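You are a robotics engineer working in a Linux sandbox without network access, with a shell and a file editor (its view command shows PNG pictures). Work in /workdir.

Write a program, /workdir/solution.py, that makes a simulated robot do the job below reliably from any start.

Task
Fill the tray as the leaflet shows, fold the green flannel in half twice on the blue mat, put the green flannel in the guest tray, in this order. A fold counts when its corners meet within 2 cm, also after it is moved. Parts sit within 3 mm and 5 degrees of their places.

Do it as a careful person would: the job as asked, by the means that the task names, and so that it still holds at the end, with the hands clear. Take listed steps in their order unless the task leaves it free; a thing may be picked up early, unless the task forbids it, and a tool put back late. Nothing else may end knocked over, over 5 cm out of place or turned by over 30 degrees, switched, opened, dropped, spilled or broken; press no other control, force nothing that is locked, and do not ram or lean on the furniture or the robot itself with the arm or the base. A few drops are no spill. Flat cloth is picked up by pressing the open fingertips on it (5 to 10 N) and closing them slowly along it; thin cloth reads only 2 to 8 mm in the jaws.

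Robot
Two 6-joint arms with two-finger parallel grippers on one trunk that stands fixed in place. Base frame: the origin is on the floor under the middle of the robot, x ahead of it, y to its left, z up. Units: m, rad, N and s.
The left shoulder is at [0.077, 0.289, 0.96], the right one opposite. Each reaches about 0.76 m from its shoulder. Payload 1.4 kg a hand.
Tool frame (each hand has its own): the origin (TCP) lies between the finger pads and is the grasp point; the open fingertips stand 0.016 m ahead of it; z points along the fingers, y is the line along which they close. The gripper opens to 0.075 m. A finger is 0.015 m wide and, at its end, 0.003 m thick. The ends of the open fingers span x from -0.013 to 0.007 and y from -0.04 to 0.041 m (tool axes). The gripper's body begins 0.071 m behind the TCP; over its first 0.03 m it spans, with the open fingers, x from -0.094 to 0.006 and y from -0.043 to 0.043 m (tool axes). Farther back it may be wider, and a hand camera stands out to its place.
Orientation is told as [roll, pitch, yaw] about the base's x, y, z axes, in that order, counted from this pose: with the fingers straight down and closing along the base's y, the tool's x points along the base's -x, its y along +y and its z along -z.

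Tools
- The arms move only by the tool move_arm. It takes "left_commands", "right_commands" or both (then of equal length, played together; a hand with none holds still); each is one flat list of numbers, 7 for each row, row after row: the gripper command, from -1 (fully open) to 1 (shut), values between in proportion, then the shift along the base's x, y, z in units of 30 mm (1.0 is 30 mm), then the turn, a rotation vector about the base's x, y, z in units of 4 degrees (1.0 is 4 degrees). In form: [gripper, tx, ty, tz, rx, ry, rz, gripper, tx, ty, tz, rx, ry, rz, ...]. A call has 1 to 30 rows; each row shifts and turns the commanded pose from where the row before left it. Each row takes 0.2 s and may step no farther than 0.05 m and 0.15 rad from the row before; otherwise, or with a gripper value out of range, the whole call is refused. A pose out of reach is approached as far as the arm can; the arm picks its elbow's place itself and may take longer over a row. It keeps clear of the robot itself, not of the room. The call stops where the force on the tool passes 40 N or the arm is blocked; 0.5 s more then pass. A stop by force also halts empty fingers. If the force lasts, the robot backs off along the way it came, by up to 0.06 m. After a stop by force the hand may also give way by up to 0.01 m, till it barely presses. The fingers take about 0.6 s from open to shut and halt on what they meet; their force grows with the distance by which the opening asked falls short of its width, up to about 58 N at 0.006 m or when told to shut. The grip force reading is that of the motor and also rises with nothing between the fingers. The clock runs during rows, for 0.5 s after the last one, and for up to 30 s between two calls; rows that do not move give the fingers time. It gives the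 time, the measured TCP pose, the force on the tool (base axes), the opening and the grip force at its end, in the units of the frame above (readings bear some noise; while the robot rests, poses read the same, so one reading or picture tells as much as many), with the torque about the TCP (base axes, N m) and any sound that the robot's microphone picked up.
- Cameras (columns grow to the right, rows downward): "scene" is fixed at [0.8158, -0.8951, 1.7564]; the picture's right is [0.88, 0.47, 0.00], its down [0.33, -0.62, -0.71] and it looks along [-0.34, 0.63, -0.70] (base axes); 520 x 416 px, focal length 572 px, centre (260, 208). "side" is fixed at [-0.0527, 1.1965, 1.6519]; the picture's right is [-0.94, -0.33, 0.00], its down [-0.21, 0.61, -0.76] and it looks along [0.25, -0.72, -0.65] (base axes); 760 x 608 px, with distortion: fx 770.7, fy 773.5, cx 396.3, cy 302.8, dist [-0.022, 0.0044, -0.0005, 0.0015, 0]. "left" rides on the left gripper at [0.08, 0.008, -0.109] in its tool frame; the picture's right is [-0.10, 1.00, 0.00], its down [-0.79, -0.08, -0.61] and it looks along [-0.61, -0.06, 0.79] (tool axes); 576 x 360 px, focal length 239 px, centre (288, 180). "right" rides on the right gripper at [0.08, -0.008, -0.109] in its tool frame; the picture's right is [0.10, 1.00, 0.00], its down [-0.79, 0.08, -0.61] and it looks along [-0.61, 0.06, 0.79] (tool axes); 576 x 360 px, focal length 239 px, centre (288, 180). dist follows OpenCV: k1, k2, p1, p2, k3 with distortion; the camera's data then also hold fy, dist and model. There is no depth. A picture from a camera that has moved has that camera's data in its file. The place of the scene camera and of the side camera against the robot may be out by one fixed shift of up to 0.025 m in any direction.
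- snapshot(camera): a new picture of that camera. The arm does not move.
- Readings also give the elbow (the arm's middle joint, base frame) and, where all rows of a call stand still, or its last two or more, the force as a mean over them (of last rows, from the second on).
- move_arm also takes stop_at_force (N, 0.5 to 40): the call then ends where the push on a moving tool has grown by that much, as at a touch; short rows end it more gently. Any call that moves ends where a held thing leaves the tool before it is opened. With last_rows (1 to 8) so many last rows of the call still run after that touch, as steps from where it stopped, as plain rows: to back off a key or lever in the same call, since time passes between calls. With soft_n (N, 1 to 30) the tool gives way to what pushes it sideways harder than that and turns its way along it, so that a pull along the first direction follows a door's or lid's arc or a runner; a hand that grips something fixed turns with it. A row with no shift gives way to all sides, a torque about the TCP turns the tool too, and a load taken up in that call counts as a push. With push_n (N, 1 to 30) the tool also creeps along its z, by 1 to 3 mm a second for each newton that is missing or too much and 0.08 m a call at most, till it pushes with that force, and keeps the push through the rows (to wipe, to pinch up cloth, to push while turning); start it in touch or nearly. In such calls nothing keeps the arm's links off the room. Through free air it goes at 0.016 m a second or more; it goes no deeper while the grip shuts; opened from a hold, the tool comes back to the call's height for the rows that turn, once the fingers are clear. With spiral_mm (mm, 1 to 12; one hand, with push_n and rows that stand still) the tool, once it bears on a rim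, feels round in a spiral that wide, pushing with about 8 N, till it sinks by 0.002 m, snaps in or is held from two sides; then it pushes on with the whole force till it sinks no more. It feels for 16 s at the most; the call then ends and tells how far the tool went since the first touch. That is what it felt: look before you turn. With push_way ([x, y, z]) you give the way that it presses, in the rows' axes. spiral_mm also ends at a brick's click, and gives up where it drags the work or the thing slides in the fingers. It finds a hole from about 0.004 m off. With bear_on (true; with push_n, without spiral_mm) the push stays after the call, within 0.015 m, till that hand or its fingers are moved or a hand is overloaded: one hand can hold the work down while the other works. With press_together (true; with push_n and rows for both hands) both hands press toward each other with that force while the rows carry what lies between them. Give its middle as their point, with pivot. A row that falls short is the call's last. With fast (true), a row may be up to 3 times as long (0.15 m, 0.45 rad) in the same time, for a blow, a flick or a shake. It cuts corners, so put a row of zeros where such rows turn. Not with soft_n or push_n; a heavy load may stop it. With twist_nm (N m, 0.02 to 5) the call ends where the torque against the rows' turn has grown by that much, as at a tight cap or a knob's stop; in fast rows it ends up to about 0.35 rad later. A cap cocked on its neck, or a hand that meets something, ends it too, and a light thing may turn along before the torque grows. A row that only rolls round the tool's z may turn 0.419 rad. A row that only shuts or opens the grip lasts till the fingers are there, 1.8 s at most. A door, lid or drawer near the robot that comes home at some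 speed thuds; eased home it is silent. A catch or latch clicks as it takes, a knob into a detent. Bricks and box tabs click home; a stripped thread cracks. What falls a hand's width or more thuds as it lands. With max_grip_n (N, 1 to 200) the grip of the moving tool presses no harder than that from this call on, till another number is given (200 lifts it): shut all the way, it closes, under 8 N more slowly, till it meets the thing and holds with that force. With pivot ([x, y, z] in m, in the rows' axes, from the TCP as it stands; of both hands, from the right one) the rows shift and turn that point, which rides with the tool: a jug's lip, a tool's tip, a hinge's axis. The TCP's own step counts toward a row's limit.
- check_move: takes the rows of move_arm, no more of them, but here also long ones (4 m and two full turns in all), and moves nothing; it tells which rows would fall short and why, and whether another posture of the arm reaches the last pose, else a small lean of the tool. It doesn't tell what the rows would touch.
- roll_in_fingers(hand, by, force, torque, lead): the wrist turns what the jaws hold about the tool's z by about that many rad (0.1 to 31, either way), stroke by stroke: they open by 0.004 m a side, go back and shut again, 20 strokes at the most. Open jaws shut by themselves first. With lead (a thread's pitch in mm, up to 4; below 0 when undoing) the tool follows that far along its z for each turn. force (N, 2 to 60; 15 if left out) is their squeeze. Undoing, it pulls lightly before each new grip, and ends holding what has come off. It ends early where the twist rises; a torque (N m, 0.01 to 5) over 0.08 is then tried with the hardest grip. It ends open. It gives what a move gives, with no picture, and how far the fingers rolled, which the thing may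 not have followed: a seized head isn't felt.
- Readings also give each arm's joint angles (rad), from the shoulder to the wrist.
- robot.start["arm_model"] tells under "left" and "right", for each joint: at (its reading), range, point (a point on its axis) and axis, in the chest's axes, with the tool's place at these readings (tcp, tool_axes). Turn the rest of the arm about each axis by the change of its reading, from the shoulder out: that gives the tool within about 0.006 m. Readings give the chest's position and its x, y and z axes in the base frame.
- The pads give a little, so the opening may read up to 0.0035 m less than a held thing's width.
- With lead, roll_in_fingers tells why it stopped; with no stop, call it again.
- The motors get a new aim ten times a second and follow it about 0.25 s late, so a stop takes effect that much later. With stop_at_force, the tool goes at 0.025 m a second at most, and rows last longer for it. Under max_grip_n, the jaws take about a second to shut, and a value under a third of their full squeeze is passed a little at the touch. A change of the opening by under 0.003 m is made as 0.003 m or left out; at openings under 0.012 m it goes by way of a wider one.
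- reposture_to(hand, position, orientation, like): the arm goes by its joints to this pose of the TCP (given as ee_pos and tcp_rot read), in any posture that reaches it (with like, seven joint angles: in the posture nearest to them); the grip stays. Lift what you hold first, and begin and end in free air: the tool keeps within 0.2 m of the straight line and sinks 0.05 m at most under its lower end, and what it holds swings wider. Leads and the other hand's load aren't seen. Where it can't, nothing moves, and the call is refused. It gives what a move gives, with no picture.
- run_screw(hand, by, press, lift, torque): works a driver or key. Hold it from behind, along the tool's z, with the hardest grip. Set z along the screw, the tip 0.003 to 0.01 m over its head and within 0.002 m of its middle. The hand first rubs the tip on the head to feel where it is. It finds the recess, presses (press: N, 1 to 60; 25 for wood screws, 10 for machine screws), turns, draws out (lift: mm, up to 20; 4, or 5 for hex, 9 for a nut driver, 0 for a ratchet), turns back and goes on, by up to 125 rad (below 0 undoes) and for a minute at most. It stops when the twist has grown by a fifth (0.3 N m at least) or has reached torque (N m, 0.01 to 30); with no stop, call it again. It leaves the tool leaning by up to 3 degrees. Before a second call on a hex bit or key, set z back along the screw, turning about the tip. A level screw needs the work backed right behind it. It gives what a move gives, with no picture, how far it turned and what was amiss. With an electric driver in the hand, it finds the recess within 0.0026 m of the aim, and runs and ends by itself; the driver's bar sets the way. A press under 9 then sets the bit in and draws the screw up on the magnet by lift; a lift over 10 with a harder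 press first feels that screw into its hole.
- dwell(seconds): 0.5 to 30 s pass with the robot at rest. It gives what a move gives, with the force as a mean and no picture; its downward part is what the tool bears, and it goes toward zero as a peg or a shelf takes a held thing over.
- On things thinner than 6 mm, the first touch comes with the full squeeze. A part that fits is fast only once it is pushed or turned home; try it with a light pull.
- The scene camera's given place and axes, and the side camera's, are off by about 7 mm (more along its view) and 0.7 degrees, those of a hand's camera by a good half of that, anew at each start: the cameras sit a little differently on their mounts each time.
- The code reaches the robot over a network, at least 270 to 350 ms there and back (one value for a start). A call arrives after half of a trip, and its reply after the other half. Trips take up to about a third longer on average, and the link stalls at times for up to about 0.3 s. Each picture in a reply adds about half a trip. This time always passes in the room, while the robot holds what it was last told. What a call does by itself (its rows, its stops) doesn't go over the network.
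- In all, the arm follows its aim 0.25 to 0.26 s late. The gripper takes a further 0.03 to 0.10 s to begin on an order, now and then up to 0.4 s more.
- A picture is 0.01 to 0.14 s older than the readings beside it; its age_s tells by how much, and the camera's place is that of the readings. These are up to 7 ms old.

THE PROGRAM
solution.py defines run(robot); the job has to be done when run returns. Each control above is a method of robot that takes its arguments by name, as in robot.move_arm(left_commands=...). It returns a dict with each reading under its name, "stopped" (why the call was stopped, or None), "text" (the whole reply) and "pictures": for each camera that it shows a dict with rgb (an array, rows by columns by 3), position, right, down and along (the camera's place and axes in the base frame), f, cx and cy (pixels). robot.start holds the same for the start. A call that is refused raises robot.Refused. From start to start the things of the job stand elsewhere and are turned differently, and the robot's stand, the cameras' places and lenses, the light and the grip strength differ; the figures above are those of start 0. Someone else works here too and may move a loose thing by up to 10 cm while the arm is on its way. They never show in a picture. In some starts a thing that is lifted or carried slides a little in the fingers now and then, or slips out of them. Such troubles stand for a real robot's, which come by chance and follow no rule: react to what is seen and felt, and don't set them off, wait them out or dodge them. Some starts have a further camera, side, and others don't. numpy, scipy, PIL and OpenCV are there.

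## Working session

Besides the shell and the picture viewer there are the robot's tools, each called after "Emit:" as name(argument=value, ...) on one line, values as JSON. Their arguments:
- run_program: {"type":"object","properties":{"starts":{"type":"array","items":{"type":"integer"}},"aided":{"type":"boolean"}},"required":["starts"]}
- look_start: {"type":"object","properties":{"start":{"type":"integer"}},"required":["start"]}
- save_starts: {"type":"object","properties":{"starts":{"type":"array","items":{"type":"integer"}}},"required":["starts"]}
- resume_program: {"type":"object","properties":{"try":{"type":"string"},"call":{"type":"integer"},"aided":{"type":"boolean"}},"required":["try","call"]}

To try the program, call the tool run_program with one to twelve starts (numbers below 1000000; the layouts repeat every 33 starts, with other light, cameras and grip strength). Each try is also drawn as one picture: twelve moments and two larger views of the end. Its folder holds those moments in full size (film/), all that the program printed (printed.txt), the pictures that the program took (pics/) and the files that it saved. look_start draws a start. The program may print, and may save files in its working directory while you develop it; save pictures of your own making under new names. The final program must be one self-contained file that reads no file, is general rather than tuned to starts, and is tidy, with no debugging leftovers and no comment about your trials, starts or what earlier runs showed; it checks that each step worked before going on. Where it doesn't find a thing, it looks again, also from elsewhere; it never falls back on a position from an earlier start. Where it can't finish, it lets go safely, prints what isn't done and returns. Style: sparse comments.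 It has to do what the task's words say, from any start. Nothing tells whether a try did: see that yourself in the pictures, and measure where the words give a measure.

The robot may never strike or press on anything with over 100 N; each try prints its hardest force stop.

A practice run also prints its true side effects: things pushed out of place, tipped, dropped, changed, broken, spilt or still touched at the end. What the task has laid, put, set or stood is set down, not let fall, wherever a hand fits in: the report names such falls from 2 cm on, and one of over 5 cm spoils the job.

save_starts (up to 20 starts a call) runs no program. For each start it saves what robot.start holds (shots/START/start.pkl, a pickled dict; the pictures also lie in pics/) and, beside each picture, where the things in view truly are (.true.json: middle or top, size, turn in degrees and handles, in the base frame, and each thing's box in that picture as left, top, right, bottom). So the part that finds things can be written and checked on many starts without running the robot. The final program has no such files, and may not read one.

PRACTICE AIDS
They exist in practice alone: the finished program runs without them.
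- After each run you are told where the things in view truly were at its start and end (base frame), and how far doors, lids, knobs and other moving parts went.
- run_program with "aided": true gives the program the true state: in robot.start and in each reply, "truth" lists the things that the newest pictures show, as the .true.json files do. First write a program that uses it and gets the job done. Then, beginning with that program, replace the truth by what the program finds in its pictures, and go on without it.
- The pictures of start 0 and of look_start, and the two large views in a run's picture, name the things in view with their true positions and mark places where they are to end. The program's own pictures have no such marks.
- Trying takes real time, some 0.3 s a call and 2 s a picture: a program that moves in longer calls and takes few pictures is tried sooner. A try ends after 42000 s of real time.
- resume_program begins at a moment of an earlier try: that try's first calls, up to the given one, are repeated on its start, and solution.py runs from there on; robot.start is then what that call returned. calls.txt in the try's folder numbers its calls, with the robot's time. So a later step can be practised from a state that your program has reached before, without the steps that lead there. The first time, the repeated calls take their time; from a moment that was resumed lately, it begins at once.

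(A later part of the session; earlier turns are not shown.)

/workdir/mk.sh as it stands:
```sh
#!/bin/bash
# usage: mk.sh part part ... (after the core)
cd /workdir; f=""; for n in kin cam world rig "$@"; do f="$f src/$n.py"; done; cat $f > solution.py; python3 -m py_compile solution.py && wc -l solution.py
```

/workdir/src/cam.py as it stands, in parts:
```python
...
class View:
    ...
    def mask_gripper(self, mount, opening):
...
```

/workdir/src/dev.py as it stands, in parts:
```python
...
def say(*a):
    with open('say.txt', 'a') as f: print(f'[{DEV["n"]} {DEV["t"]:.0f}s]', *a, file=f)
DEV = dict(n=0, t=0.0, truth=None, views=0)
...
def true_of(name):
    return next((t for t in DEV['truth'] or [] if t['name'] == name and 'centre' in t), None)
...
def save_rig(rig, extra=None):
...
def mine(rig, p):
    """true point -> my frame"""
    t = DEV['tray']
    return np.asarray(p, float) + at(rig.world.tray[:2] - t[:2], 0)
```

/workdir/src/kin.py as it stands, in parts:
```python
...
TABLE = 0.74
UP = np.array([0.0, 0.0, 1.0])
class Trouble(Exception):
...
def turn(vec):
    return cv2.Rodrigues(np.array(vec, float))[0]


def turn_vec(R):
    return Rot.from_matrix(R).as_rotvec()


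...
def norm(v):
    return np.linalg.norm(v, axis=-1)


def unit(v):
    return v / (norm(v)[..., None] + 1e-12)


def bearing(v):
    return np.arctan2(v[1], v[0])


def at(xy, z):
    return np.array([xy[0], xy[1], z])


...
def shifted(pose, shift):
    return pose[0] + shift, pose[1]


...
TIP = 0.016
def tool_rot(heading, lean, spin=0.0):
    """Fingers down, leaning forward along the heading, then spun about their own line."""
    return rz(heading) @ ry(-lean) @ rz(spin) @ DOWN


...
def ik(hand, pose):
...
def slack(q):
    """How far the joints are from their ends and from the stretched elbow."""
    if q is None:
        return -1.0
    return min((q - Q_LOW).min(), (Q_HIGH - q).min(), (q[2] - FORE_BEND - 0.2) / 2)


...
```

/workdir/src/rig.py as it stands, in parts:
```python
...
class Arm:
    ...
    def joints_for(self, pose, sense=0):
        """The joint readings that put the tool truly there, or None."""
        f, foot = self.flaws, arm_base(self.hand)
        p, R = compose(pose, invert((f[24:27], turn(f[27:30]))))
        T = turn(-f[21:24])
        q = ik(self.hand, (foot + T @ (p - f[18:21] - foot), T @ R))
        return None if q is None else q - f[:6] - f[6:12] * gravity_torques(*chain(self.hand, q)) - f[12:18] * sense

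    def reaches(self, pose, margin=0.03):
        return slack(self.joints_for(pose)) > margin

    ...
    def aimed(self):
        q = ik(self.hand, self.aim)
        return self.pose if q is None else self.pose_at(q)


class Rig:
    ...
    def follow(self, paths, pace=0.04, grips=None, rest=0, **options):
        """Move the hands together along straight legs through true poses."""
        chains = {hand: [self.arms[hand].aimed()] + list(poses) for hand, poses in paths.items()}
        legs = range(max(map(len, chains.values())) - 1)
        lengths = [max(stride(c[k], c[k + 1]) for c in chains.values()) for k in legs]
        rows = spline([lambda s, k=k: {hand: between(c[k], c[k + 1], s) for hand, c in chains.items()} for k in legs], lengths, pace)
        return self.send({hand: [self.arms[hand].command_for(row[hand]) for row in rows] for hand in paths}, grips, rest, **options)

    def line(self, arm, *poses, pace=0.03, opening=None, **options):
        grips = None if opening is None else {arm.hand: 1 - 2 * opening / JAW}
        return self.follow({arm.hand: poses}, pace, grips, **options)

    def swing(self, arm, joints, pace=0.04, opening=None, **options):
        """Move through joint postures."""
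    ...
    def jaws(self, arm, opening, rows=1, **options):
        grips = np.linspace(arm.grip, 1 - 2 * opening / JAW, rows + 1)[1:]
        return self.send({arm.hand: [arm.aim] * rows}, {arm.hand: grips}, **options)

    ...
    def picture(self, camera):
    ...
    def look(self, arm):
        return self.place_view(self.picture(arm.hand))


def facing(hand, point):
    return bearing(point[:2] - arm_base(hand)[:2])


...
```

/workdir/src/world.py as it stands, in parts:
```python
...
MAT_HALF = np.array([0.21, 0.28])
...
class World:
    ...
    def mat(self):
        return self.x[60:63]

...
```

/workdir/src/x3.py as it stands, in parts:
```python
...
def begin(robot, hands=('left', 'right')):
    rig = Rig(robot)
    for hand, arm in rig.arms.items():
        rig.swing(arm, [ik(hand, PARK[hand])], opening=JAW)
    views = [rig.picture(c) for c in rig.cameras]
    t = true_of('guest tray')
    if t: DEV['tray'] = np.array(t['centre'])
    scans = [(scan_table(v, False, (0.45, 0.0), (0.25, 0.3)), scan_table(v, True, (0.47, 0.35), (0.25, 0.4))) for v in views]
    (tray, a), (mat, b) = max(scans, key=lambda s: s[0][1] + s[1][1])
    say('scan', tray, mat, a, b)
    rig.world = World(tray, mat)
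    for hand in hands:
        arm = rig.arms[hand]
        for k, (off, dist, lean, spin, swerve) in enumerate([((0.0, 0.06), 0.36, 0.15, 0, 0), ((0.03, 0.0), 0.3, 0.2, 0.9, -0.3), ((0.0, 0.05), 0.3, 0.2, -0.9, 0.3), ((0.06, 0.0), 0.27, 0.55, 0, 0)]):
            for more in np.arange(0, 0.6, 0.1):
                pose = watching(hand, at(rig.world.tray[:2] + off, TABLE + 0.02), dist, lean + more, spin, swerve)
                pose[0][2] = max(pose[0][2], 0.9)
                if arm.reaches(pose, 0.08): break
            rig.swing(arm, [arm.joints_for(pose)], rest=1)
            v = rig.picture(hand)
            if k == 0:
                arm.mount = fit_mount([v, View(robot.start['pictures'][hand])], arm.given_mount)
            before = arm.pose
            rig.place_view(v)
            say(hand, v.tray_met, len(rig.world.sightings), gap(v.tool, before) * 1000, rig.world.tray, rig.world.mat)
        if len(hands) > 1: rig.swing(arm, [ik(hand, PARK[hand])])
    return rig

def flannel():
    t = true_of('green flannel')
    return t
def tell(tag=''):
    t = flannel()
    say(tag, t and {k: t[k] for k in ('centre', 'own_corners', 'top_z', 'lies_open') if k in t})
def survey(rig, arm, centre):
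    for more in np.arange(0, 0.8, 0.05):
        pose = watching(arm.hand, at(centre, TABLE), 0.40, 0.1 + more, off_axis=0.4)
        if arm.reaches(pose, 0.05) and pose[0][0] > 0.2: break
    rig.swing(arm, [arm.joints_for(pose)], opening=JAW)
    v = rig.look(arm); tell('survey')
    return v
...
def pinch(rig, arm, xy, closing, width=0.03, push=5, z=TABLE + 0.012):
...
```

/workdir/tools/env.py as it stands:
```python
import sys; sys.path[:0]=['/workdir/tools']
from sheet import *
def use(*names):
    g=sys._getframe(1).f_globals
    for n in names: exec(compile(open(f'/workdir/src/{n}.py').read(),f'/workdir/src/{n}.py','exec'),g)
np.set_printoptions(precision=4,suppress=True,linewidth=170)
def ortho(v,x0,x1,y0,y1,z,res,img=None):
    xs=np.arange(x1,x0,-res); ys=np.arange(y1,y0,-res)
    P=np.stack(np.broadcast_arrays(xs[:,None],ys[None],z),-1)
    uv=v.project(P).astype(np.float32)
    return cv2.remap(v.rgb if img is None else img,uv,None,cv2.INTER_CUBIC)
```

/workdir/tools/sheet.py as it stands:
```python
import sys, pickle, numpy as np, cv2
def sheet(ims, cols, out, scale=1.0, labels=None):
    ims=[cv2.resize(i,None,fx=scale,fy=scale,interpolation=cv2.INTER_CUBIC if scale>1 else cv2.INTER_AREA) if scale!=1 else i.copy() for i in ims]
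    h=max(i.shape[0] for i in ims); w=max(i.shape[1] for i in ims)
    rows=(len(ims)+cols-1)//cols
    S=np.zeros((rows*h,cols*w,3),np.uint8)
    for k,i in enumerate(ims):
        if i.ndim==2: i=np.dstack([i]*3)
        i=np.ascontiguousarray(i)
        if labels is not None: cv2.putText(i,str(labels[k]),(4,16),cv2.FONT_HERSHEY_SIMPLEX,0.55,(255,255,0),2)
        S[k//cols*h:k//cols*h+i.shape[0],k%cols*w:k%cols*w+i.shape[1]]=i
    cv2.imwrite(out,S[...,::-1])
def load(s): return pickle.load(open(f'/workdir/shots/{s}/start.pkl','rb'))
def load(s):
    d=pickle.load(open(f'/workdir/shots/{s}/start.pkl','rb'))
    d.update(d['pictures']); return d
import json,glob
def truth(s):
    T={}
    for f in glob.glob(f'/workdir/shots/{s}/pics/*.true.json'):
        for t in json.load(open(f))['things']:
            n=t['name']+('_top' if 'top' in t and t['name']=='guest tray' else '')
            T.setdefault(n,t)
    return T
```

```bash
cd /workdir; cat runs/007_start0/say.txt | head; cat > tools/vw.py <<'E'
from env import *
use('kin','cam','world')
def views(run):
    out=[]
    with open(glob.glob(f'/workdir/runs/{run}*/views.pkl')[0],'rb') as f:
        while True:
            try: d=pickle.load(f)
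            except EOFError: break
            v=object.__new__(View); v.__dict__.update(d); v.rgb=cv2.imdecode(d['png'],1)
            v.colour = v.rgb.astype(np.float32) + 4
            v.light = v.colour[..., 0] + v.colour[..., 1]
            v.blue = (v.colour[..., 2] - v.colour[..., 0]) / (1.5 * np.percentile(v.colour[::4, ::4], 75))
            v.free = np.ones(v.rgb.shape[:2], np.uint8)
            if hasattr(v,'mount'): v.mask_gripper(v.mount,v.opening)
            out.append(v)
    return out
if __name__=='__main__':
    V=views(sys.argv[1]); lo=int(sys.argv[2]) if len(sys.argv)>2 else 0
    hi=int(sys.argv[3]) if len(sys.argv)>3 else 10**6
    cams=sys.argv[4].split(',') if len(sys.argv)>4 else None
    V=[v for v in V if lo<=v.n<=hi and (cams is None or v.camera in cams)]
    ims=[cv2.resize(v.rgb,None,fx=520/v.rgb.shape[1],fy=520/v.rgb.shape[1],interpolation=cv2.INTER_AREA) for v in V]
    sheet(ims,3,'/workdir/v/a.png',1,[f'{v.n} {v.camera}' for v in V]); print(len(V))
E
cd tools; python3 -c "
from vw import *
V=views('007')
for v in V[:3]: print(v.camera, type(v.truth), str(v.truth)[:1500])"
```

```text
[0 0s] #!/bin/bash
# usage:
[4 7s] scan [0.471 0.    0.   ] [0.5   0.431 0.   ] 0.9801588538739321 0.9958516263413704
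[6 12s] left 0.9900332225913622 1 [ 2.0088  3.0552 -2.4664 14.5571 14.4223  5.0634] [ 0.4581  0.0016 -0.0051] [ 0.4856  0.427  -0.0051]
[8 15s] left 0.9926739926739927 2 [-0.0489  0.0637  0.1838  1.4446 -0.1284 -0.4185] [ 0.4578  0.0023 -0.0051] [ 0.4853  0.4277 -0.0048]
[10 19s] left 0.967654986522911 3 [-0.2965  1.1869 -0.564   0.8256 -0.1715  0.2007] [ 0.4571  0.0023 -0.0059] [ 0.4847  0.4274 -0.0061]
[12 22s] left 0.9834437086092715 4 [ 0.2417 -0.1958  0.1113 -3.3293  2.5878  5.3216] [ 0.4569  0.0017 -0.0019] [ 0.4827  0.4269 -0.0018]
[14 25s] survey {'centre': [0.51, 0.286, 0.764], 'own_corners': [[0.596, 0.283, 0.748], [0.507, 0.253, 0.743], [0.554, 0.227, 0.76], [0.446, 0.427, 0.744]], 'top_z': 0.802, 'lies_open': 0.22}
[14 25s] Traceback (most recent call last):
  File "solution.py", line 960, in run
scene <class 'list'> [{'name': 'green mini bottle', 'centre': [0.665, -0.061, 0.781], 'size': [0.03, 0.03, 0.082], 'yaw': 22.0, 'tilt': 0, 'foot_top_z': [0.74, 0.822]}, {'name': 'orange mini bottle', 'centre': [0.614, -0.189, 0.781], 'size': [0.03, 0.03, 0.082], 'yaw': -105.0, 'tilt': 0, 'foot_top_z': [0.74, 0.822]}, {'name': 'pink mini bottle', 'centre': [0.569, -0.277, 0.781], 'size': [0.03, 0.03, 0.082], 'yaw': 121.0, 'tilt': 0, 'foot_top_z': [0.74, 0.822]}, {'name': 'mini toothpaste', 'centre': [0.668, -0.148, 0.782], 'size': [0.028, 0.024, 0.084], 'yaw': 118.0, 'tilt': 0, 'foot_top_z': [0.74, 0.824]}, {'name': 'teal dish', 'centre': [0.326, -0.172, 0.749], 'size': [0.078, 0.054, 0.018], 'yaw': -90.0, 'tilt': 0, 'foot_top_z': [0.74, 0.758]}, {'name': 'lilac soap', 'centre': [0.413, -0.186, 0.751], 'size': [0.058, 0.036, 0.022], 'yaw': -32.0, 'tilt': 0, 'foot_top_z': [0.74, 0.762]}, {'name': 'china pot', 'centre': [0.439, -0.294, 0.762], 'size': [0.048, 0.048, 0.045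], 'yaw': -32.0, 'tilt': 0, 'foot_top_z': [0.74, 0.785]}, {'name': 'red votive candle', 'centre': [0.5, -0.188, 0.754], 'size': [0.038, 0.038, 0.027], 'yaw': 49.0, 'tilt': 0, 'foot_top_z': [0.74, 0.767]}, {'name': 'bamboo lid', 'centre': [0.354, -0.287, 0.753], 'size': [0.048, 0.048, 0.027], 'yaw': 105.0, 'tilt': 0, 'foot_top_z': [0.74, 0.767]}, {'name': 'green flannel', 'centre': [0.51, 0.286, 0.764], 'corners': [[0.446, 0.427, 0.744], [0.466, 0.184, 0.751], [0.554, 0.227, 0.76], [0.476, 0.428, 0.751]], 'top_z': 0.802, 'own_corners
side <class 'list'> [{'name': 'green mini bottle', 'centre': [0.665, -0.061, 0.781], 'size': [0.03, 0.03, 0.082], 'yaw': 22.0, 'tilt': 0, 'foot_top_z': [0.74, 0.822]}, {'name': 'orange mini bottle', 'centre': [0.614, -0.189, 0.781], 'size': [0.03, 0.03, 0.082], 'yaw': -105.0, 'tilt': 0, 'foot_top_z': [0.74, 0.822]}, {'name': 'pink mini bottle', 'centre': [0.569, -0.277, 0.781], 'size': [0.03, 0.03, 0.082], 'yaw': 121.0, 'tilt': 0, 'foot_top_z': [0.74, 0.822]}, {'name': 'mini toothpaste', 'centre': [0.668, -0.148, 0.782], 'size': [0.028, 0.024, 0.084], 'yaw': 118.0, 'tilt': 0, 'foot_top_z': [0.74, 0.824]}, {'name': 'teal dish', 'centre': [0.326, -0.172, 0.749], 'size': [0.078, 0.054, 0.018], 'yaw': -90.0, 'tilt': 0, 'foot_top_z': [0.74, 0.758]}, {'name': 'lilac soap', 'centre': [0.413, -0.186, 0.751], 'size': [0.058, 0.036, 0.022], 'yaw': -32.0, 'tilt': 0, 'foot_top_z': [0.74, 0.762]}, {'name': 'china pot', 'centre': [0.439, -0.294, 0.762], 'size': [0.048, 0.048, 0.045], 'yaw': -32.0, 'tilt': 0, 'foot_top_z': [0.74, 0.785]}, {'name': 'red votive candle', 'centre': [0.5, -0.188, 0.754], 'size': [0.038, 0.038, 0.027], 'yaw': 49.0, 'tilt': 0, 'foot_top_z': [0.74, 0.767]}, {'name': 'bamboo lid', 'centre': [0.354, -0.287, 0.753], 'size': [0.048, 0.048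, 0.027], 'yaw': 105.0, 'tilt': 0, 'foot_top_z': [0.74, 0.767]}, {'name': 'green flannel', 'centre': [0.51, 0.286, 0.764], 'corners': [[0.446, 0.427, 0.744], [0.466, 0.184, 0.751], [0.554, 0.227, 0.76], [0.476, 0.428, 0.751]], 'top_z': 0.802, 'own_corners
left <class 'list'> [{'name': 'green mini bottle', 'centre': [0.665, -0.061, 0.781], 'size': [0.03, 0.03, 0.082], 'yaw': 22.0, 'tilt': 0, 'foot_top_z': [0.74, 0.822]}, {'name': 'orange mini bottle', 'centre': [0.614, -0.189, 0.781], 'size': [0.03, 0.03, 0.082], 'yaw': -105.0, 'tilt': 0, 'foot_top_z': [0.74, 0.822]}, {'name': 'pink mini bottle', 'centre': [0.569, -0.277, 0.781], 'size': [0.03, 0.03, 0.082], 'yaw': 121.0, 'tilt': 0, 'foot_top_z': [0.74, 0.822]}, {'name': 'mini toothpaste', 'centre': [0.668, -0.148, 0.782], 'size': [0.028, 0.024, 0.084], 'yaw': 118.0, 'tilt': 0, 'foot_top_z': [0.74, 0.824]}, {'name': 'teal dish', 'centre': [0.326, -0.172, 0.749], 'size': [0.078, 0.054, 0.018], 'yaw': -90.0, 'tilt': 0, 'foot_top_z': [0.74, 0.758]}, {'name': 'lilac soap', 'centre': [0.413, -0.186, 0.751], 'size': [0.058, 0.036, 0.022], 'yaw': -32.0, 'tilt': 0, 'foot_top_z': [0.74, 0.762]}, {'name': 'china pot', 'centre': [0.439, -0.294, 0.762], 'size': [0.048, 0.048, 0.045], 'yaw': -32.0, 'tilt': 0, 'foot_top_z': [0.74, 0.785]}, {'name': 'red votive candle', 'centre': [0.5, -0.188, 0.754], 'size': [0.038, 0.038, 0.027], 'yaw': 49.0, 'tilt': 0, 'foot_top_z': [0.74, 0.767]}, {'name': 'bamboo lid', 'centre': [0.354, -0.287, 0.753], 'size': [0.048, 0.048, 0.027], 'yaw': 105.0, 'tilt': 0, 'foot_top_z': [0.74, 0.767]}, {'name': 'green flannel', 'centre': [0.51, 0.286, 0.764], 'corners': [[0.446, 0.427, 0.744], [0.466, 0.184, 0.751], [0.554, 0.227, 0.76], [0.476, 0.428, 0.751]], 'top_z': 0.802, 'own_corners
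```

```bash
cd /workdir && python3 - <<'E'
import re
s=open('src/x3.py').read()
s=s.replace("""    t = true_of('guest tray')
    if t: DEV['tray'] = np.array(t['centre'])
""","""    say([(t['name'], list(t)) for t in robot.start.get('truth') or [] if 'tray' in t['name'] or 'mat' in t['name']])
    for t in robot.start.get('truth') or []:
        if t['name'] == 'blue mat': DEV['tray'] = np.array(t.get('top', t.get('centre'))) - [0.025, 0.425, 0]
    DEV.setdefault('tray', None)
""")
open('src/x3.py','w').write(s)
E
cd tools; python3 -c "
from vw import *
V=views('007')
for v in V[:3]: print(v.camera, [(t['name'],list(t)[1]) for t in v.truth])"; cd ..; ./mk.sh x3 x4 dev
```

```text
scene [('green mini bottle', 'centre'), ('orange mini bottle', 'centre'), ('pink mini bottle', 'centre'), ('mini toothpaste', 'centre'), ('teal dish', 'centre'), ('lilac soap', 'centre'), ('china pot', 'centre'), ('red votive candle', 'centre'), ('bamboo lid', 'centre'), ('green flannel', 'centre'), ('blue mat', 'top'), ('guest tray', 'top'), ('folded pink t-shirt', 'centre'), ('folded cream t-shirt', 'centre'), ('folded blue t-shirt', 'centre')]
side [('green mini bottle', 'centre'), ('orange mini bottle', 'centre'), ('pink mini bottle', 'centre'), ('mini toothpaste', 'centre'), ('teal dish', 'centre'), ('lilac soap', 'centre'), ('china pot', 'centre'), ('red votive candle', 'centre'), ('bamboo lid', 'centre'), ('green flannel', 'centre'), ('blue mat', 'top'), ('guest tray', 'top'), ('folded pink t-shirt', 'centre'), ('folded cream t-shirt', 'centre'), ('folded blue t-shirt', 'centre')]
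left [('green mini bottle', 'centre'), ('orange mini bottle', 'centre'), ('pink mini bottle', 'centre'), ('mini toothpaste', 'centre'), ('teal dish', 'centre'), ('lilac soap', 'centre'), ('china pot', 'centre'), ('red votive candle', 'centre'), ('bamboo lid', 'centre'), ('green flannel', 'centre'), ('blue mat', 'top'), ('guest tray', 'top'), ('guest tray', 'centre')]
989 solution.py
```

Emit:
run_program(starts=[0], aided=true)

```text
start 0: the program ran to its end; ended at 64 s after 35 calls; force stops 0; side effects: none; picture: runs/008_start0/film.png
truly, at the start (base frame, m): green mini bottle middle [0.665, -0.061, 0.781], turned 22.0 degrees; orange mini bottle middle [0.614, -0.189, 0.781], turned -105.0 degrees; pink mini bottle middle [0.569, -0.277, 0.781], turned 121.0 degrees; mini toothpaste middle [0.668, -0.148, 0.782], turned 118.0 degrees; teal dish middle [0.326, -0.172, 0.749], turned -90.0 degrees; lilac soap middle [0.413, -0.186, 0.751], turned -32.0 degrees; china pot middle [0.439, -0.294, 0.762], turned -32.0 degrees; red votive candle middle [0.5, -0.188, 0.754], turned 49.0 degrees; bamboo lid middle [0.354, -0.287, 0.753], turned 105.0 degrees; green flannel middle [0.51, 0.286, 0.764], its own corners [[0.596, 0.283, 0.748], [0.507, 0.253, 0.743], [0.554, 0.227, 0.76], [0.446, 0.427, 0.744]], 22% lying open; blue mat top [0.48, 0.425, 0.74], turned 90.0 degrees; guest tray top [0.398, 0.0, 0.748], turned -90.0 degrees; guest tray middle [0.455, 0.0, 0.754], turned -90.0 degrees
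truly, at the end (base frame, m): green mini bottle middle [0.665, -0.061, 0.781], turned 22.0 degrees; orange mini bottle middle [0.614, -0.189, 0.781], turned -105.0 degrees; pink mini bottle middle [0.569, -0.277, 0.781], turned 121.0 degrees; mini toothpaste middle [0.668, -0.148, 0.782], turned 118.0 degrees; teal dish middle [0.326, -0.172, 0.749], turned -90.0 degrees; lilac soap middle [0.413, -0.186, 0.751], turned -32.0 degrees; china pot middle [0.439, -0.294, 0.762], turned -32.0 degrees; red votive candle middle [0.5, -0.188, 0.754], turned 49.0 degrees; bamboo lid middle [0.354, -0.287, 0.753], turned 105.0 degrees; green flannel middle [0.448, 0.406, 0.754], its own corners [[0.447, 0.299, 0.753], [0.421, 0.293, 0.772], [0.487, 0.468, 0.743], [0.484, 0.543, 0.743]], 35% lying open; blue mat top [0.48, 0.425, 0.74], turned 90.0 degrees; guest tray top [0.398, 0.0, 0.748], turned -90.0 degrees
```

```bash
cd /workdir; cat runs/008_start0/say.txt | cut -c1-420 | tail -n +8; cd tools; python3 vw.py 008 14
```

```text
[12 22s] left 0.9768211920529801 4 [-0.0408 -0.8014  0.0735 -3.507   1.0271  6.5172] [ 0.457   0.0017 -0.003 ] [ 0.4832  0.427  -0.0027]
[14 25s] survey {'centre': [0.51, 0.286, 0.764], 'own_corners': [[0.596, 0.283, 0.748], [0.507, 0.253, 0.743], [0.554, 0.227, 0.76], [0.446, 0.427, 0.744]], 'top_z': 0.802, 'lies_open': 0.22}
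[14 25s] real 19.53184700012207
[16 32s] before [0.4573 0.4097 0.7834] [ 0.4  0.1 -0.3]
[17 34s] pressed [0.4585 0.4101 0.762 ] [-0.9 -1.2  3.4] t: 34.3
left_ee_pos: [0.4564, 0.4124, 0.7629]
left_tcp_rot: [-0.028, 0.003, 1.983]
left_contact_force: [-0.9, -1.2, 3.4]
left_mean force: [-1.0, -0.48, 3.24]
left_torque: [0.06, 0.04, 0.0]
left_opening: 0.03
left_grasp_force: 0.0
left_joint angles: [-0.384, 0.747, 0.0, 1.703, 0.663, 1.569, 1.599]
le
[19 38s] STOP stopped in row 5 (left hand): the held thing left the tool; the commanded pose is now the measured one []
[19 38s] shut [0.4666 0.4108 0.7648] [2.  0.4 0.9] 0.005
[22 40s] 0.0015
[22 40s]  {'centre': [0.506, 0.286, 0.767], 'own_corners': [[0.594, 0.282, 0.749], [0.507, 0.253, 0.743], [0.553, 0.233, 0.762], [0.426, 0.422, 0.756]], 'top_z': 0.811, 'lies_open': 0.22}
[26 47s] 0.0015 [0.4476 0.3528 1.1891]
[26 47s]  {'centre': [0.453, 0.352, 0.977], 'own_corners': [[0.448, 0.36, 0.86], [0.427, 0.346, 0.773], [0.393, 0.345, 0.956], [0.51, 0.353, 1.139]], 'top_z': 1.18, 'lies_open': 0.13}
[26 47s] real 70.64602208137512
[33 62s] survey {'centre': [0.448, 0.406, 0.754], 'own_corners': [[0.447, 0.299, 0.753], [0.421, 0.293, 0.772], [0.487, 0.468, 0.743], [0.484, 0.543, 0.743]], 'top_z': 0.775, 'lies_open': 0.35}
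[35 62s] real 101.97546434402466
[35 62s] cpu 1.559467028
11
```

View /workdir/v/a.png

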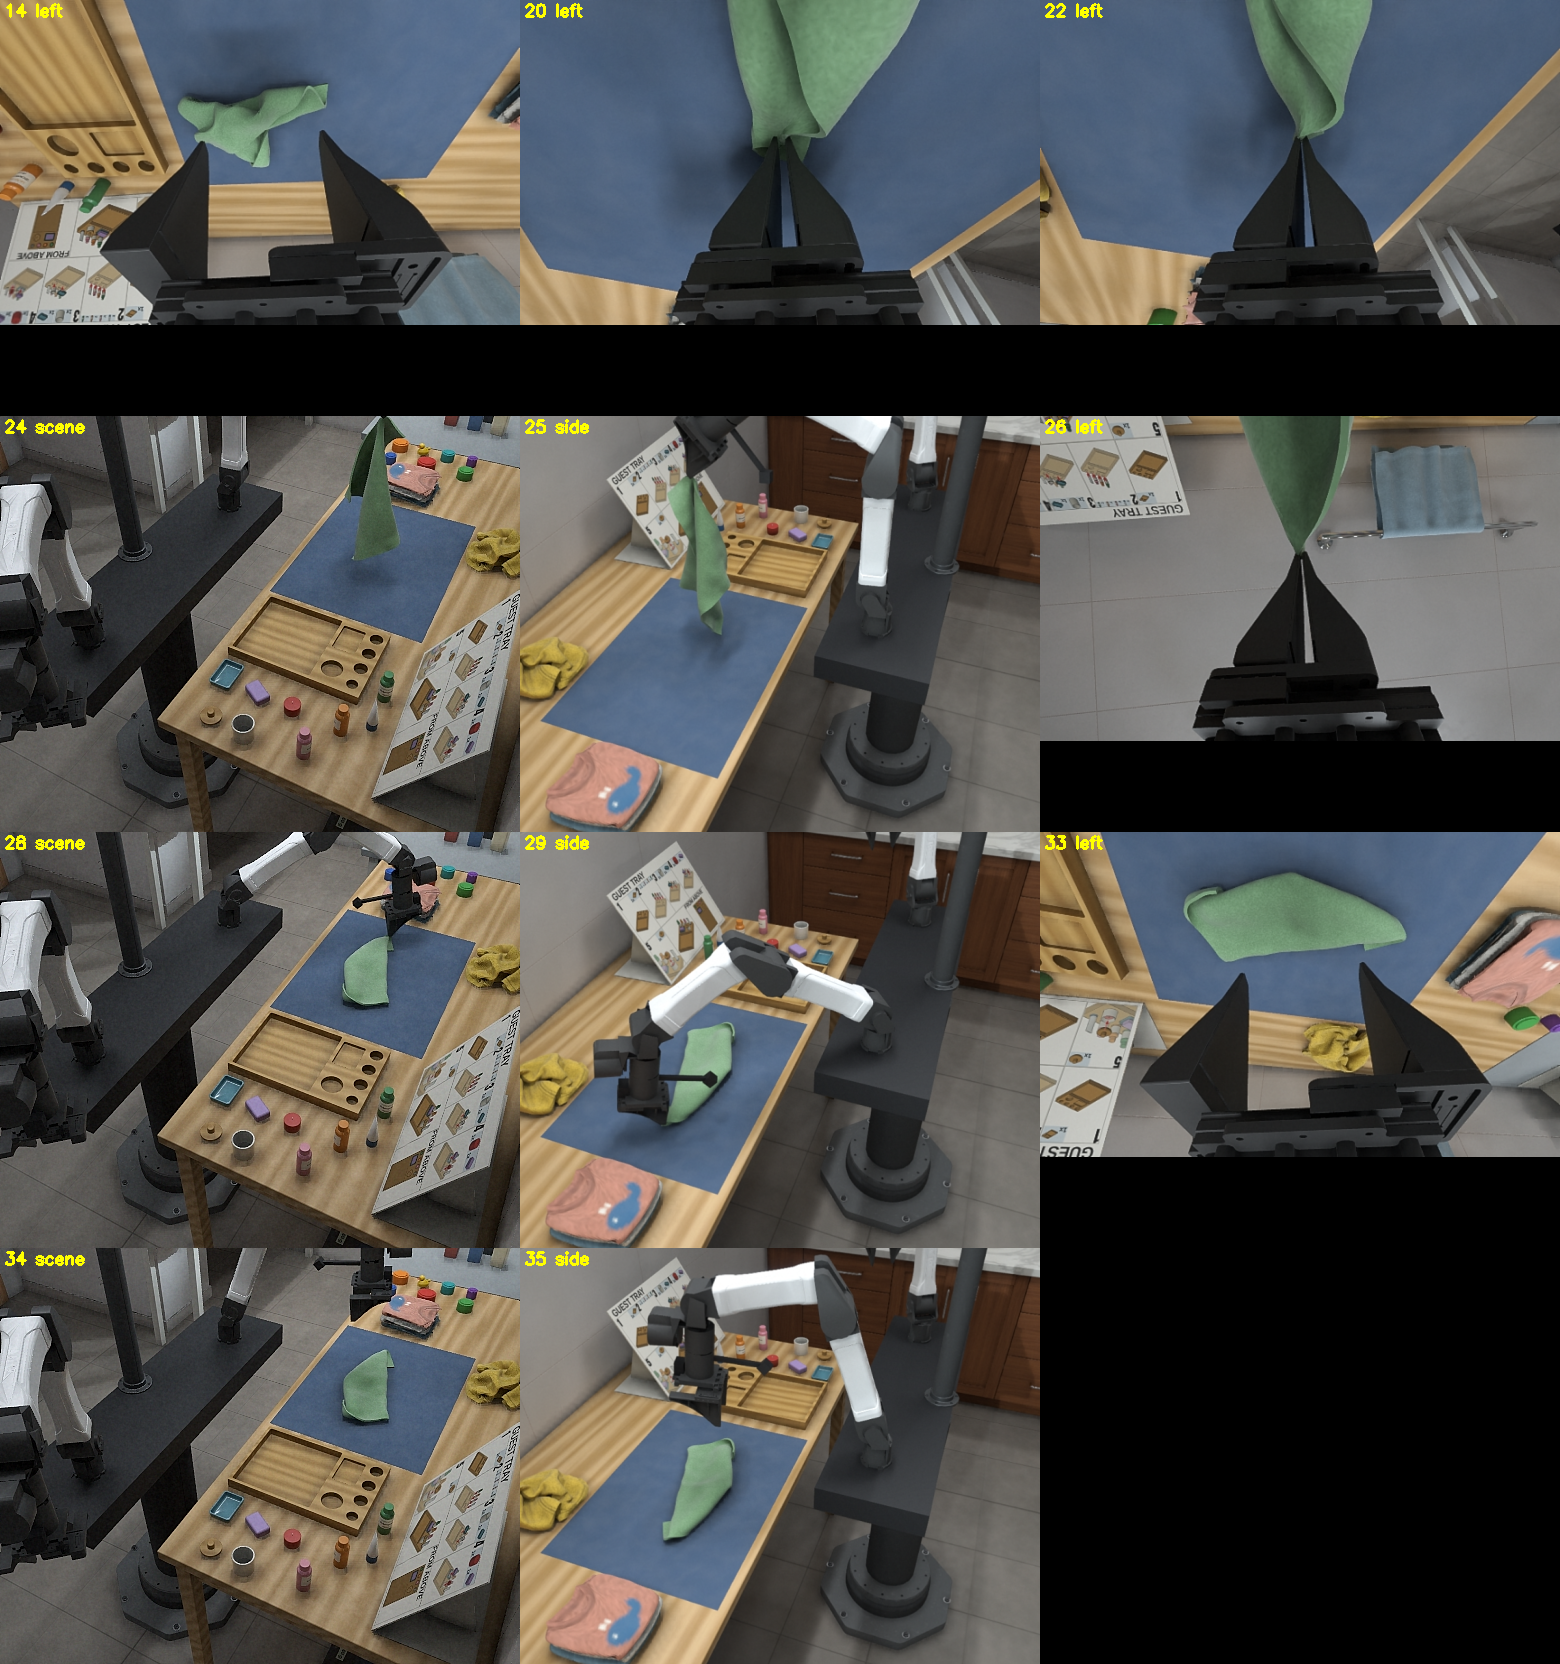

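```bash
cd /workdir
cat > tools/c2.py <<'E'
from env import *
use('kin')
L=[]
for s in range(33):
    T=truth(s); m=T['blue mat']['top']; L.append((round(m[0]-.21,3),round(m[1]-.28,3),s))
print(sorted(L,key=lambda a:np.hypot(a[0]+.15-.06,a[1]+.3)))
for z in (.77,.8,.85,.9,1.0,1.1,1.2,1.3,1.35):
    row=[]
    for lean in (0,.3,.5,.7,.9,1.1,1.3,1.57,1.8):
        ok=[r for r in np.arange(.1,.85,.005) if slack(ik('left',(np.array([.06+r,.3,z]),tool_rot(0,lean))))>.04]
        row.append(f'{lean}:{min(ok):.2f}-{max(ok):.2f}' if ok else f'{lean}:   -     ')
    print(z,*row)
E
python3 tools/c2.py
```

```text
[(0.22, 0.045, 18), (0.27, 0.045, 4), (0.27, 0.045, 12), (0.27, 0.045, 19), (0.22, 0.095, 2), (0.22, 0.095, 26), (0.27, 0.095, 6), (0.27, 0.095, 16), (0.27, 0.095, 23), (0.27, 0.095, 25), (0.32, 0.045, 1), (0.32, 0.045, 13), (0.22, 0.145, 9), (0.22, 0.145, 10), (0.22, 0.145, 14), (0.22, 0.145, 22), (0.17, 0.195, 11), (0.17, 0.195, 20), (0.32, 0.095, 24), (0.32, 0.095, 28), (0.32, 0.095, 30), (0.27, 0.145, 0), (0.27, 0.145, 3), (0.27, 0.145, 7), (0.27, 0.145, 29), (0.17, 0.245, 15), (0.27, 0.195, 8), (0.27, 0.195, 17), (0.27, 0.195, 21), (0.27, 0.195, 32), (0.22, 0.245, 27), (0.32, 0.195, 5), (0.27, 0.245, 31)]
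0.77 0:0.10-0.48 0.3:0.13-0.56 0.5:0.19-0.61 0.7:0.24-0.65 0.9:0.28-0.69 1.1:0.34-0.72 1.3:0.46-0.74 1.57:0.59-0.75 1.8:0.66-0.73
0.8 0:0.10-0.48 0.3:0.10-0.55 0.5:0.16-0.60 0.7:0.23-0.65 0.9:0.28-0.69 1.1:0.31-0.73 1.3:0.43-0.75 1.57:0.58-0.76 1.8:0.66-0.75
0.85 0:0.10-0.47 0.3:0.10-0.54 0.5:0.10-0.59 0.7:0.12-0.64 0.9:0.25-0.69 1.1:0.31-0.72 1.3:0.34-0.75 1.57:0.54-0.77 1.8:0.65-0.76
0.9 0:0.10-0.45 0.3:0.10-0.53 0.5:0.10-0.58 0.7:0.10-0.63 0.9:0.15-0.68 1.1:0.25-0.72 1.3:0.33-0.75 1.57:0.48-0.77 1.8:0.62-0.77
1.0 0:0.12-0.34 0.3:0.10-0.47 0.5:0.10-0.53 0.7:0.10-0.59 0.9:0.11-0.64 1.1:0.14-0.69 1.3:0.20-0.73 1.57:0.31-0.76 1.8:0.50-0.77
1.1 0:   -      0.3:   -      0.5:0.15-0.45 0.7:0.10-0.51 0.9:0.11-0.58 1.1:0.13-0.64 1.3:0.15-0.69 1.57:0.19-0.74 1.8:0.23-0.76
1.2 0:   -      0.3:   -      0.5:   -      0.7:0.26-0.35 0.9:0.14-0.47 1.1:0.13-0.55 1.3:0.15-0.62 1.57:0.17-0.69 1.8:0.18-0.72
1.3 0:   -      0.3:   -      0.5:   -      0.7:   -      0.9:   -      1.1:0.20-0.37 1.3:0.15-0.49 1.57:0.17-0.60 1.8:0.18-0.66
1.35 0:   -      0.3:   -      0.5:   -      0.7:   -      0.9:   -      1.1:   -      1.3:0.18-0.36 1.57:0.17-0.53 1.8:0.18-0.61
```

```bash
cd /workdir && cat >> src/x3.py <<'E'

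def hold_pose(arm, p, lean=0.0, swerve=0.0):
    for l in np.arange(lean, 1.8, 0.02):
        pose = np.asarray(p, float), tool_rot(facing(arm.hand, p) + swerve, l)
        if arm.reaches(pose, 0.04): return pose
    raise Trouble(f'no hold pose {arm.hand} {p}')
def glide(rig, points, leans, pace=0.03, n=6, **kw):
    paths = {}
    for hand, pts in points.items():
        arm = rig.arms[hand]; pts = [arm.aimed()[0]] + [np.asarray(p, float) for p in pts]
        R = arm.aimed()[1]; l0 = np.arccos(-R[2, 2])
        ls = [l0] + list(np.broadcast_to(leans[hand], len(pts) - 1))
        path = []
        for a, b, la, lb in zip(pts, pts[1:], ls, ls[1:]):
            for s in np.arange(1, n + 1) / n:
                path.append(hold_pose(arm, a + (b - a) * s, la + (lb - la) * s))
        off = turn_vec(R @ hold_pose(arm, pts[0], l0)[1].T)
        paths[hand] = [(p, turn(off * max(0, 1 - (k + 1) / n)) @ Q) for k, (p, Q) in enumerate(path)]
    return rig.follow(paths, pace, **kw)
def shots(rig, tag='', hands=()):
    for c in rig.cameras: rig.picture(c)
    tell(tag)
    for h in hands: rig.look(rig.arms[h])
def corners(rig): return np.array([mine(rig, c) for c in flannel()['own_corners']])
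E
cat > src/x4.py <<'E'

def run(robot):
    t0 = time.time()
    rig = begin(robot)
    L, R = rig.arms['left'], rig.arms['right']
    survey(rig, L, rig.world.mat[:2] + [0, -0.1])
    save_rig(rig, DEV['tray'])
    x0, y0 = rig.world.mat[:2] - MAT_HALF
    c, centre = corners(rig)[3], mine(rig, flannel()['centre'])
    inward = unit((centre - c)[:2])
    pose = pinch(rig, L, c[:2] + 0.05 * inward, bearing(inward) + np.pi / 2, z=TABLE + 0.03)
    rig.jaws(L, 0, 2)
    rig.line(L, shifted(pose, 0.08 * UP))
    H = np.array([x0 + 0.12, y0 + 0.05])
    glide(rig, {'left': [at(H, 1.0), at(H, 1.31)]}, {'left': [0.6, 1.4]}, rest=4)
    shots(rig, 'hang')
    cs = corners(rig); k = cs[:, 2].argmin(); tip = cs[k]
    length = norm(L.pose[0] + TIP * L.pose[1][:, 2] - tip); say('length', length, L.opening)
    Rg = tool_rot(facing('right', tip), 1.45)
    grip = tip + [0, 0, 0.02] - 0.008 * Rg[:, 2], Rg
    rig.swing(R, [R.joints_for(hold_pose(R, grip[0] - 0.16 * Rg[:, 2] + [0, 0, 0.04], 1.2))])
    rig.look(R); tell('ready')
    save_rig(rig, DEV['tray'])
    rig.line(R, hold_pose(R, grip[0] - 0.07 * Rg[:, 2], 1.4), grip)
    rig.look(R); tell('around')
    rig.jaws(R, 0, 5)
    say('R opening', R.opening, rig.stopped)
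    rig.jaws(R, 0, 1)
    rig.look(R); tell('gripped')
    span = length - 0.03
    a = np.array([x0 + 0.2, y0 + 0.02]); d = np.array([0.0, 1.0])
    glide(rig, {'left': [at(H + d * span * 0.6, 1.15), at(a + d * span, 1.05)], 'right': [at(H, 0.98), at(a, 1.05)]}, {'left': [1.0, 0.7], 'right': [1.3, 1.1]}, rest=4)
    shots(rig, 'taut', ['left', 'right']); say(L.opening, R.opening, L.force, R.force)
    save_rig(rig, DEV['tray'])
    depth = 1.05 - corners(rig)[:, 2].min()
    b = np.array([x0 + 0.0, y0 + 0.02])
    glide(rig, {'left': [at(a + d * span, TABLE + depth + 0.01), at(b + d * span, 0.79)], 'right': [at(a, TABLE + depth + 0.01), at(b, 0.81)]}, {'left': [0.5, 0.2], 'right': [1.0, 0.7]}, rest=2)
    shots(rig, 'laid')
    rig.jaws(L, 0.04, rows=2)
    rig.line(L, shifted(L.pose, 0.08 * UP))
    survey(rig, L, rig.world.mat[:2] + [0, -0.05])
    shots(rig, 'let go')
    save_rig(rig, DEV['tray']); say('real', time.time() - t0)
E
./mk.sh x3 x4 dev
```

```text
1028 solution.py
```

Emit:
run_program(starts=[0,3], aided=true)

```text
start 0: the program ran to its end; ended at 105 s after 55 calls; force stops 1, the hardest at 40 N; side effects: none; picture: runs/009_start0/film.png
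truly, at the start (base frame, m): green mini bottle middle [0.665, -0.061, 0.781], turned 22.0 degrees; orange mini bottle middle [0.614, -0.189, 0.781], turned -105.0 degrees; pink mini bottle middle [0.569, -0.277, 0.781], turned 121.0 degrees; mini toothpaste middle [0.668, -0.148, 0.782], turned 118.0 degrees; teal dish middle [0.326, -0.172, 0.749], turned -90.0 degrees; lilac soap middle [0.413, -0.186, 0.751], turned -32.0 degrees; china pot middle [0.439, -0.294, 0.762], turned -32.0 degrees; red votive candle middle [0.5, -0.188, 0.754], turned 49.0 degrees; bamboo lid middle [0.354, -0.287, 0.753], turned 105.0 degrees; green flannel middle [0.51, 0.286, 0.764], its own corners [[0.596, 0.283, 0.748], [0.507, 0.253, 0.743], [0.554, 0.227, 0.76], [0.446, 0.427, 0.744]], 22% lying open; blue mat top [0.48, 0.425, 0.74], turned 90.0 degrees; guest tray top [0.398, 0.0, 0.748], turned -90.0 degrees; guest tray middle [0.455, 0.0, 0.754], turned -90.0 degrees
truly, at the end (base frame, m): green mini bottle middle [0.665, -0.061, 0.781], turned 22.0 degrees; orange mini bottle middle [0.614, -0.189, 0.781], turned -105.0 degrees; pink mini bottle middle [0.569, -0.277, 0.781], turned 121.0 degrees; mini toothpaste middle [0.668, -0.148, 0.782], turned 118.0 degrees; teal dish middle [0.326, -0.172, 0.749], turned -90.0 degrees; lilac soap middle [0.413, -0.186, 0.751], turned -32.0 degrees; china pot middle [0.439, -0.294, 0.762], turned -32.0 degrees; red votive candle middle [0.5, -0.188, 0.754], turned 49.0 degrees; bamboo lid middle [0.354, -0.287, 0.753], turned 105.0 degrees; green flannel middle [0.509, 0.287, 0.763], its own corners [[0.595, 0.282, 0.748], [0.507, 0.253, 0.743], [0.553, 0.229, 0.762], [0.46, 0.433, 0.743]], 23% lying open; blue mat top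 [0.48, 0.425, 0.74], turned 90.0 degrees; guest tray top [0.402, 0.005, 0.748], turned -92.0 degrees; guest tray middle [0.459, 0.003, 0.754], turned -92.0 degrees

start 3: the program ran to its end; ended at 110 s after 56 calls; force stops 0; side effects: face towel is still touched; picture: runs/009_start3/film.png
truly, at the start (base frame, m): green mini bottle middle [0.484, -0.226, 0.781], turned -106.0 degrees; orange mini bottle middle [0.643, -0.179, 0.781], turned -116.0 degrees; pink mini bottle middle [0.521, -0.284, 0.781], turned 127.0 degrees; mini toothpaste middle [0.503, -0.145, 0.782], turned 132.0 degrees; teal dish middle [0.284, -0.184, 0.749], turned 84.0 degrees; lilac soap middle [0.408, -0.198, 0.751], turned 70.0 degrees; china pot middle [0.403, -0.285, 0.762], turned 55.0 degrees; red votive candle middle [0.594, -0.28, 0.754], turned -142.0 degrees; bamboo lid middle [0.311, -0.315, 0.753], turned 77.0 degrees; green flannel middle [0.446, 0.345, 0.764], its own corners [[0.556, 0.386, 0.745], [0.446, 0.31, 0.744], [0.504, 0.294, 0.744], [0.371, 0.486, 0.749]], 23% lying open; blue mat top [0.48, 0.425, 0.74], turned 90.0 degrees; guest tray top [0.398, 0.0, 0.748], turned -90.0 degrees; guest tray middle [0.455, 0.0, 0.754], turned -90.0 degrees
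truly, at the end (base frame, m): green mini bottle middle [0.484, -0.226, 0.781], turned -106.0 degrees; orange mini bottle middle [0.643, -0.179, 0.781], turned -116.0 degrees; pink mini bottle middle [0.521, -0.284, 0.781], turned 127.0 degrees; mini toothpaste middle [0.503, -0.145, 0.782], turned 132.0 degrees; teal dish middle [0.284, -0.184, 0.749], turned 84.0 degrees; lilac soap middle [0.408, -0.198, 0.751], turned 70.0 degrees; china pot middle [0.403, -0.285, 0.762], turned 55.0 degrees; red votive candle middle [0.594, -0.28, 0.754], turned -142.0 degrees; bamboo lid middle [0.311, -0.315, 0.753], turned 77.0 degrees; green flannel middle [0.337, 0.215, 0.801], its own corners [[0.328, 0.149, 0.833], [0.252, 0.118, 0.789], [0.392, 0.309, 0.792], [0.267, 0.272, 0.743]], 22% lying open; blue mat top [0.48, 0.425, 0.74], turned 90.0 degrees; guest tray top [0.398, 0.0, 0.748], turned -90.0 degrees; guest tray middle [0.455, 0.0, 0.754], turned -90.0 degrees
```

```bash
cd /workdir; for d in runs/009*; do grep -v '^left_\|^le\|^t:' $d/say.txt | cut -c1-260 | tail -n +11; done; cd tools; python3 vw.py 009_start0 25
```

```text
[24 49s] survey {'centre': [0.51, 0.286, 0.764], 'own_corners': [[0.596, 0.283, 0.748], [0.507, 0.253, 0.743], [0.554, 0.227, 0.76], [0.446, 0.427, 0.744]], 'top_z': 0.802, 'lies_open': 0.22}
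[26 55s] before [0.4653 0.3818 0.7906] [-2.2 -0.4  1.7]
[27 57s] pressed [0.4663 0.3814 0.7674] [ 0.6 -0.8  1.5] t: 57.0

[29 60s] shut [0.4664 0.3828 0.7629] [ 0.1 -0.1  7.8] 0.0
[34 70s] hang {'centre': [0.509, 0.287, 0.763], 'own_corners': [[0.595, 0.282, 0.748], [0.507, 0.253, 0.743], [0.553, 0.229, 0.762], [0.46, 0.433, 0.743]], 'top_z': 0.799, 'lies_open': 0.23}
[34 70s] length 0.5582801370121249 0.0
[36 77s] ready {'centre': [0.509, 0.287, 0.763], 'own_corners': [[0.595, 0.282, 0.748], [0.507, 0.253, 0.743], [0.553, 0.229, 0.762], [0.46, 0.433, 0.743]], 'top_z': 0.799, 'lies_open': 0.23}
[37 79s] STOP stopped in row 5 (right hand): the force on the tool passed its limit at 40 N (the readings are from after the stop); the commanded pose is now the measured one []
[38 79s] around {'centre': [0.509, 0.287, 0.763], 'own_corners': [[0.595, 0.282, 0.748], [0.507, 0.253, 0.743], [0.553, 0.229, 0.762], [0.46, 0.433, 0.743]], 'top_z': 0.799, 'lies_open': 0.23}
[39 83s] R opening 0.0 None
[41 84s] gripped {'centre': [0.509, 0.287, 0.763], 'own_corners': [[0.595, 0.282, 0.748], [0.507, 0.253, 0.743], [0.553, 0.229, 0.762], [0.46, 0.433, 0.743]], 'top_z': 0.799, 'lies_open': 0.23}
[44 90s] taut {'centre': [0.509, 0.287, 0.763], 'own_corners': [[0.595, 0.282, 0.748], [0.507, 0.253, 0.743], [0.553, 0.229, 0.762], [0.46, 0.433, 0.743]], 'top_z': 0.799, 'lies_open': 0.23}
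[46 90s] 0.0 0.0 [-2.1 -2.  -0.7] [-2.  -2.7 -1.6]
[49 96s] laid {'centre': [0.509, 0.287, 0.763], 'own_corners': [[0.595, 0.282, 0.748], [0.507, 0.253, 0.743], [0.553, 0.229, 0.762], [0.46, 0.433, 0.743]], 'top_z': 0.799, 'lies_open': 0.23}
[53 104s] survey {'centre': [0.509, 0.287, 0.763], 'own_corners': [[0.595, 0.282, 0.748], [0.507, 0.253, 0.743], [0.553, 0.229, 0.762], [0.46, 0.433, 0.743]], 'top_z': 0.799, 'lies_open': 0.23}
[55 104s] let go {'centre': [0.509, 0.287, 0.763], 'own_corners': [[0.595, 0.282, 0.748], [0.507, 0.253, 0.743], [0.553, 0.229, 0.762], [0.46, 0.433, 0.743]], 'top_z': 0.799, 'lies_open': 0.23}
[55 104s] real 110.6270649433136
[55 104s] cpu 2.777076499
[24 48s] survey {'centre': [0.446, 0.345, 0.764], 'own_corners': [[0.556, 0.386, 0.745], [0.446, 0.31, 0.744], [0.504, 0.294, 0.744], [0.371, 0.486, 0.749]], 'top_z': 0.805, 'lies_open': 0.23}
[26 55s] before [0.3958 0.4456 0.788 ] [-4.7 -3.2  2.1]
[27 57s] pressed [0.3972 0.4465 0.7662] [-1.2  0.6  3. ] t: 57.2
l
[29 65s] shut [0.3984 0.4463 0.7627] [-2.8 -1.9  8.6] 0.0047
[35 78s] hang {'centre': [0.412, 0.188, 1.107], 'own_corners': [[0.454, 0.2, 1.017], [0.441, 0.212, 0.897], [0.371, 0.134, 1.073], [0.434, 0.2, 1.33]], 'top_z': 1.33, 'lies_open': 0.12}
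[35 78s] length 0.39135903519645776 0.0031
[37 84s] ready {'centre': [0.416, 0.193, 1.107], 'own_corners': [[0.458, 0.212, 1.019], [0.446, 0.225, 0.898], [0.38, 0.137, 1.07], [0.434, 0.198, 1.332]], 'top_z': 1.332, 'lies_open': 0.13}
[39 87s] around {'centre': [0.424, 0.203, 1.108], 'own_corners': [[0.48, 0.242, 1.029], [0.456, 0.25, 0.902], [0.421, 0.138, 1.071], [0.433, 0.19, 1.334]], 'top_z': 1.334, 'lies_open': 0.12}
[40 90s] R opening 0.0338 None
[42 91s] gripped {'centre': [0.423, 0.207, 1.107], 'own_corners': [[0.483, 0.247, 1.031], [0.453, 0.27, 0.904], [0.42, 0.138, 1.07], [0.433, 0.19, 1.334]], 'top_z': 1.334, 'lies_open': 0.13}
[45 96s] taut {'centre': [0.467, 0.292, 1.018], 'own_corners': [[0.48, 0.194, 1.034], [0.4, 0.137, 0.968], [0.472, 0.357, 0.843], [0.533, 0.493, 1.026]], 'top_z': 1.126, 'lies_open': 0.15}
[47 96s] 0.0034 0.0338 [ -2.8 -11.1   1.7] [-0.8  7.1 -5. ]
[48 102s] STOP stopped in row 12 (left hand): the held thing left the tool; the commanded pose is now the measured one []
[50 102s] laid {'centre': [0.337, 0.215, 0.801], 'own_corners': [[0.328, 0.149, 0.833], [0.252, 0.118, 0.789], [0.392, 0.309, 0.792], [0.267, 0.272, 0.743]], 'top_z': 0.934, 'lies_open': 0.22}
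[54 109s] survey {'centre': [0.337, 0.215, 0.801], 'own_corners': [[0.328, 0.149, 0.833], [0.252, 0.118, 0.789], [0.392, 0.309, 0.792], [0.267, 0.272, 0.743]], 'top_z': 0.934, 'lies_open': 0.22}
[56 109s] let go {'centre': [0.337, 0.215, 0.801], 'own_corners': [[0.328, 0.149, 0.833], [0.252, 0.118, 0.789], [0.392, 0.309, 0.792], [0.267, 0.272, 0.743]], 'top_z': 0.934, 'lies_open': 0.22}
[56 109s] real 224.838636636734
[56 109s] cpu 2.2188838640000004
14
```

```bash
cd /workdir/tools; python3 vw.py 009_start3 28 53
```

```text
11
```

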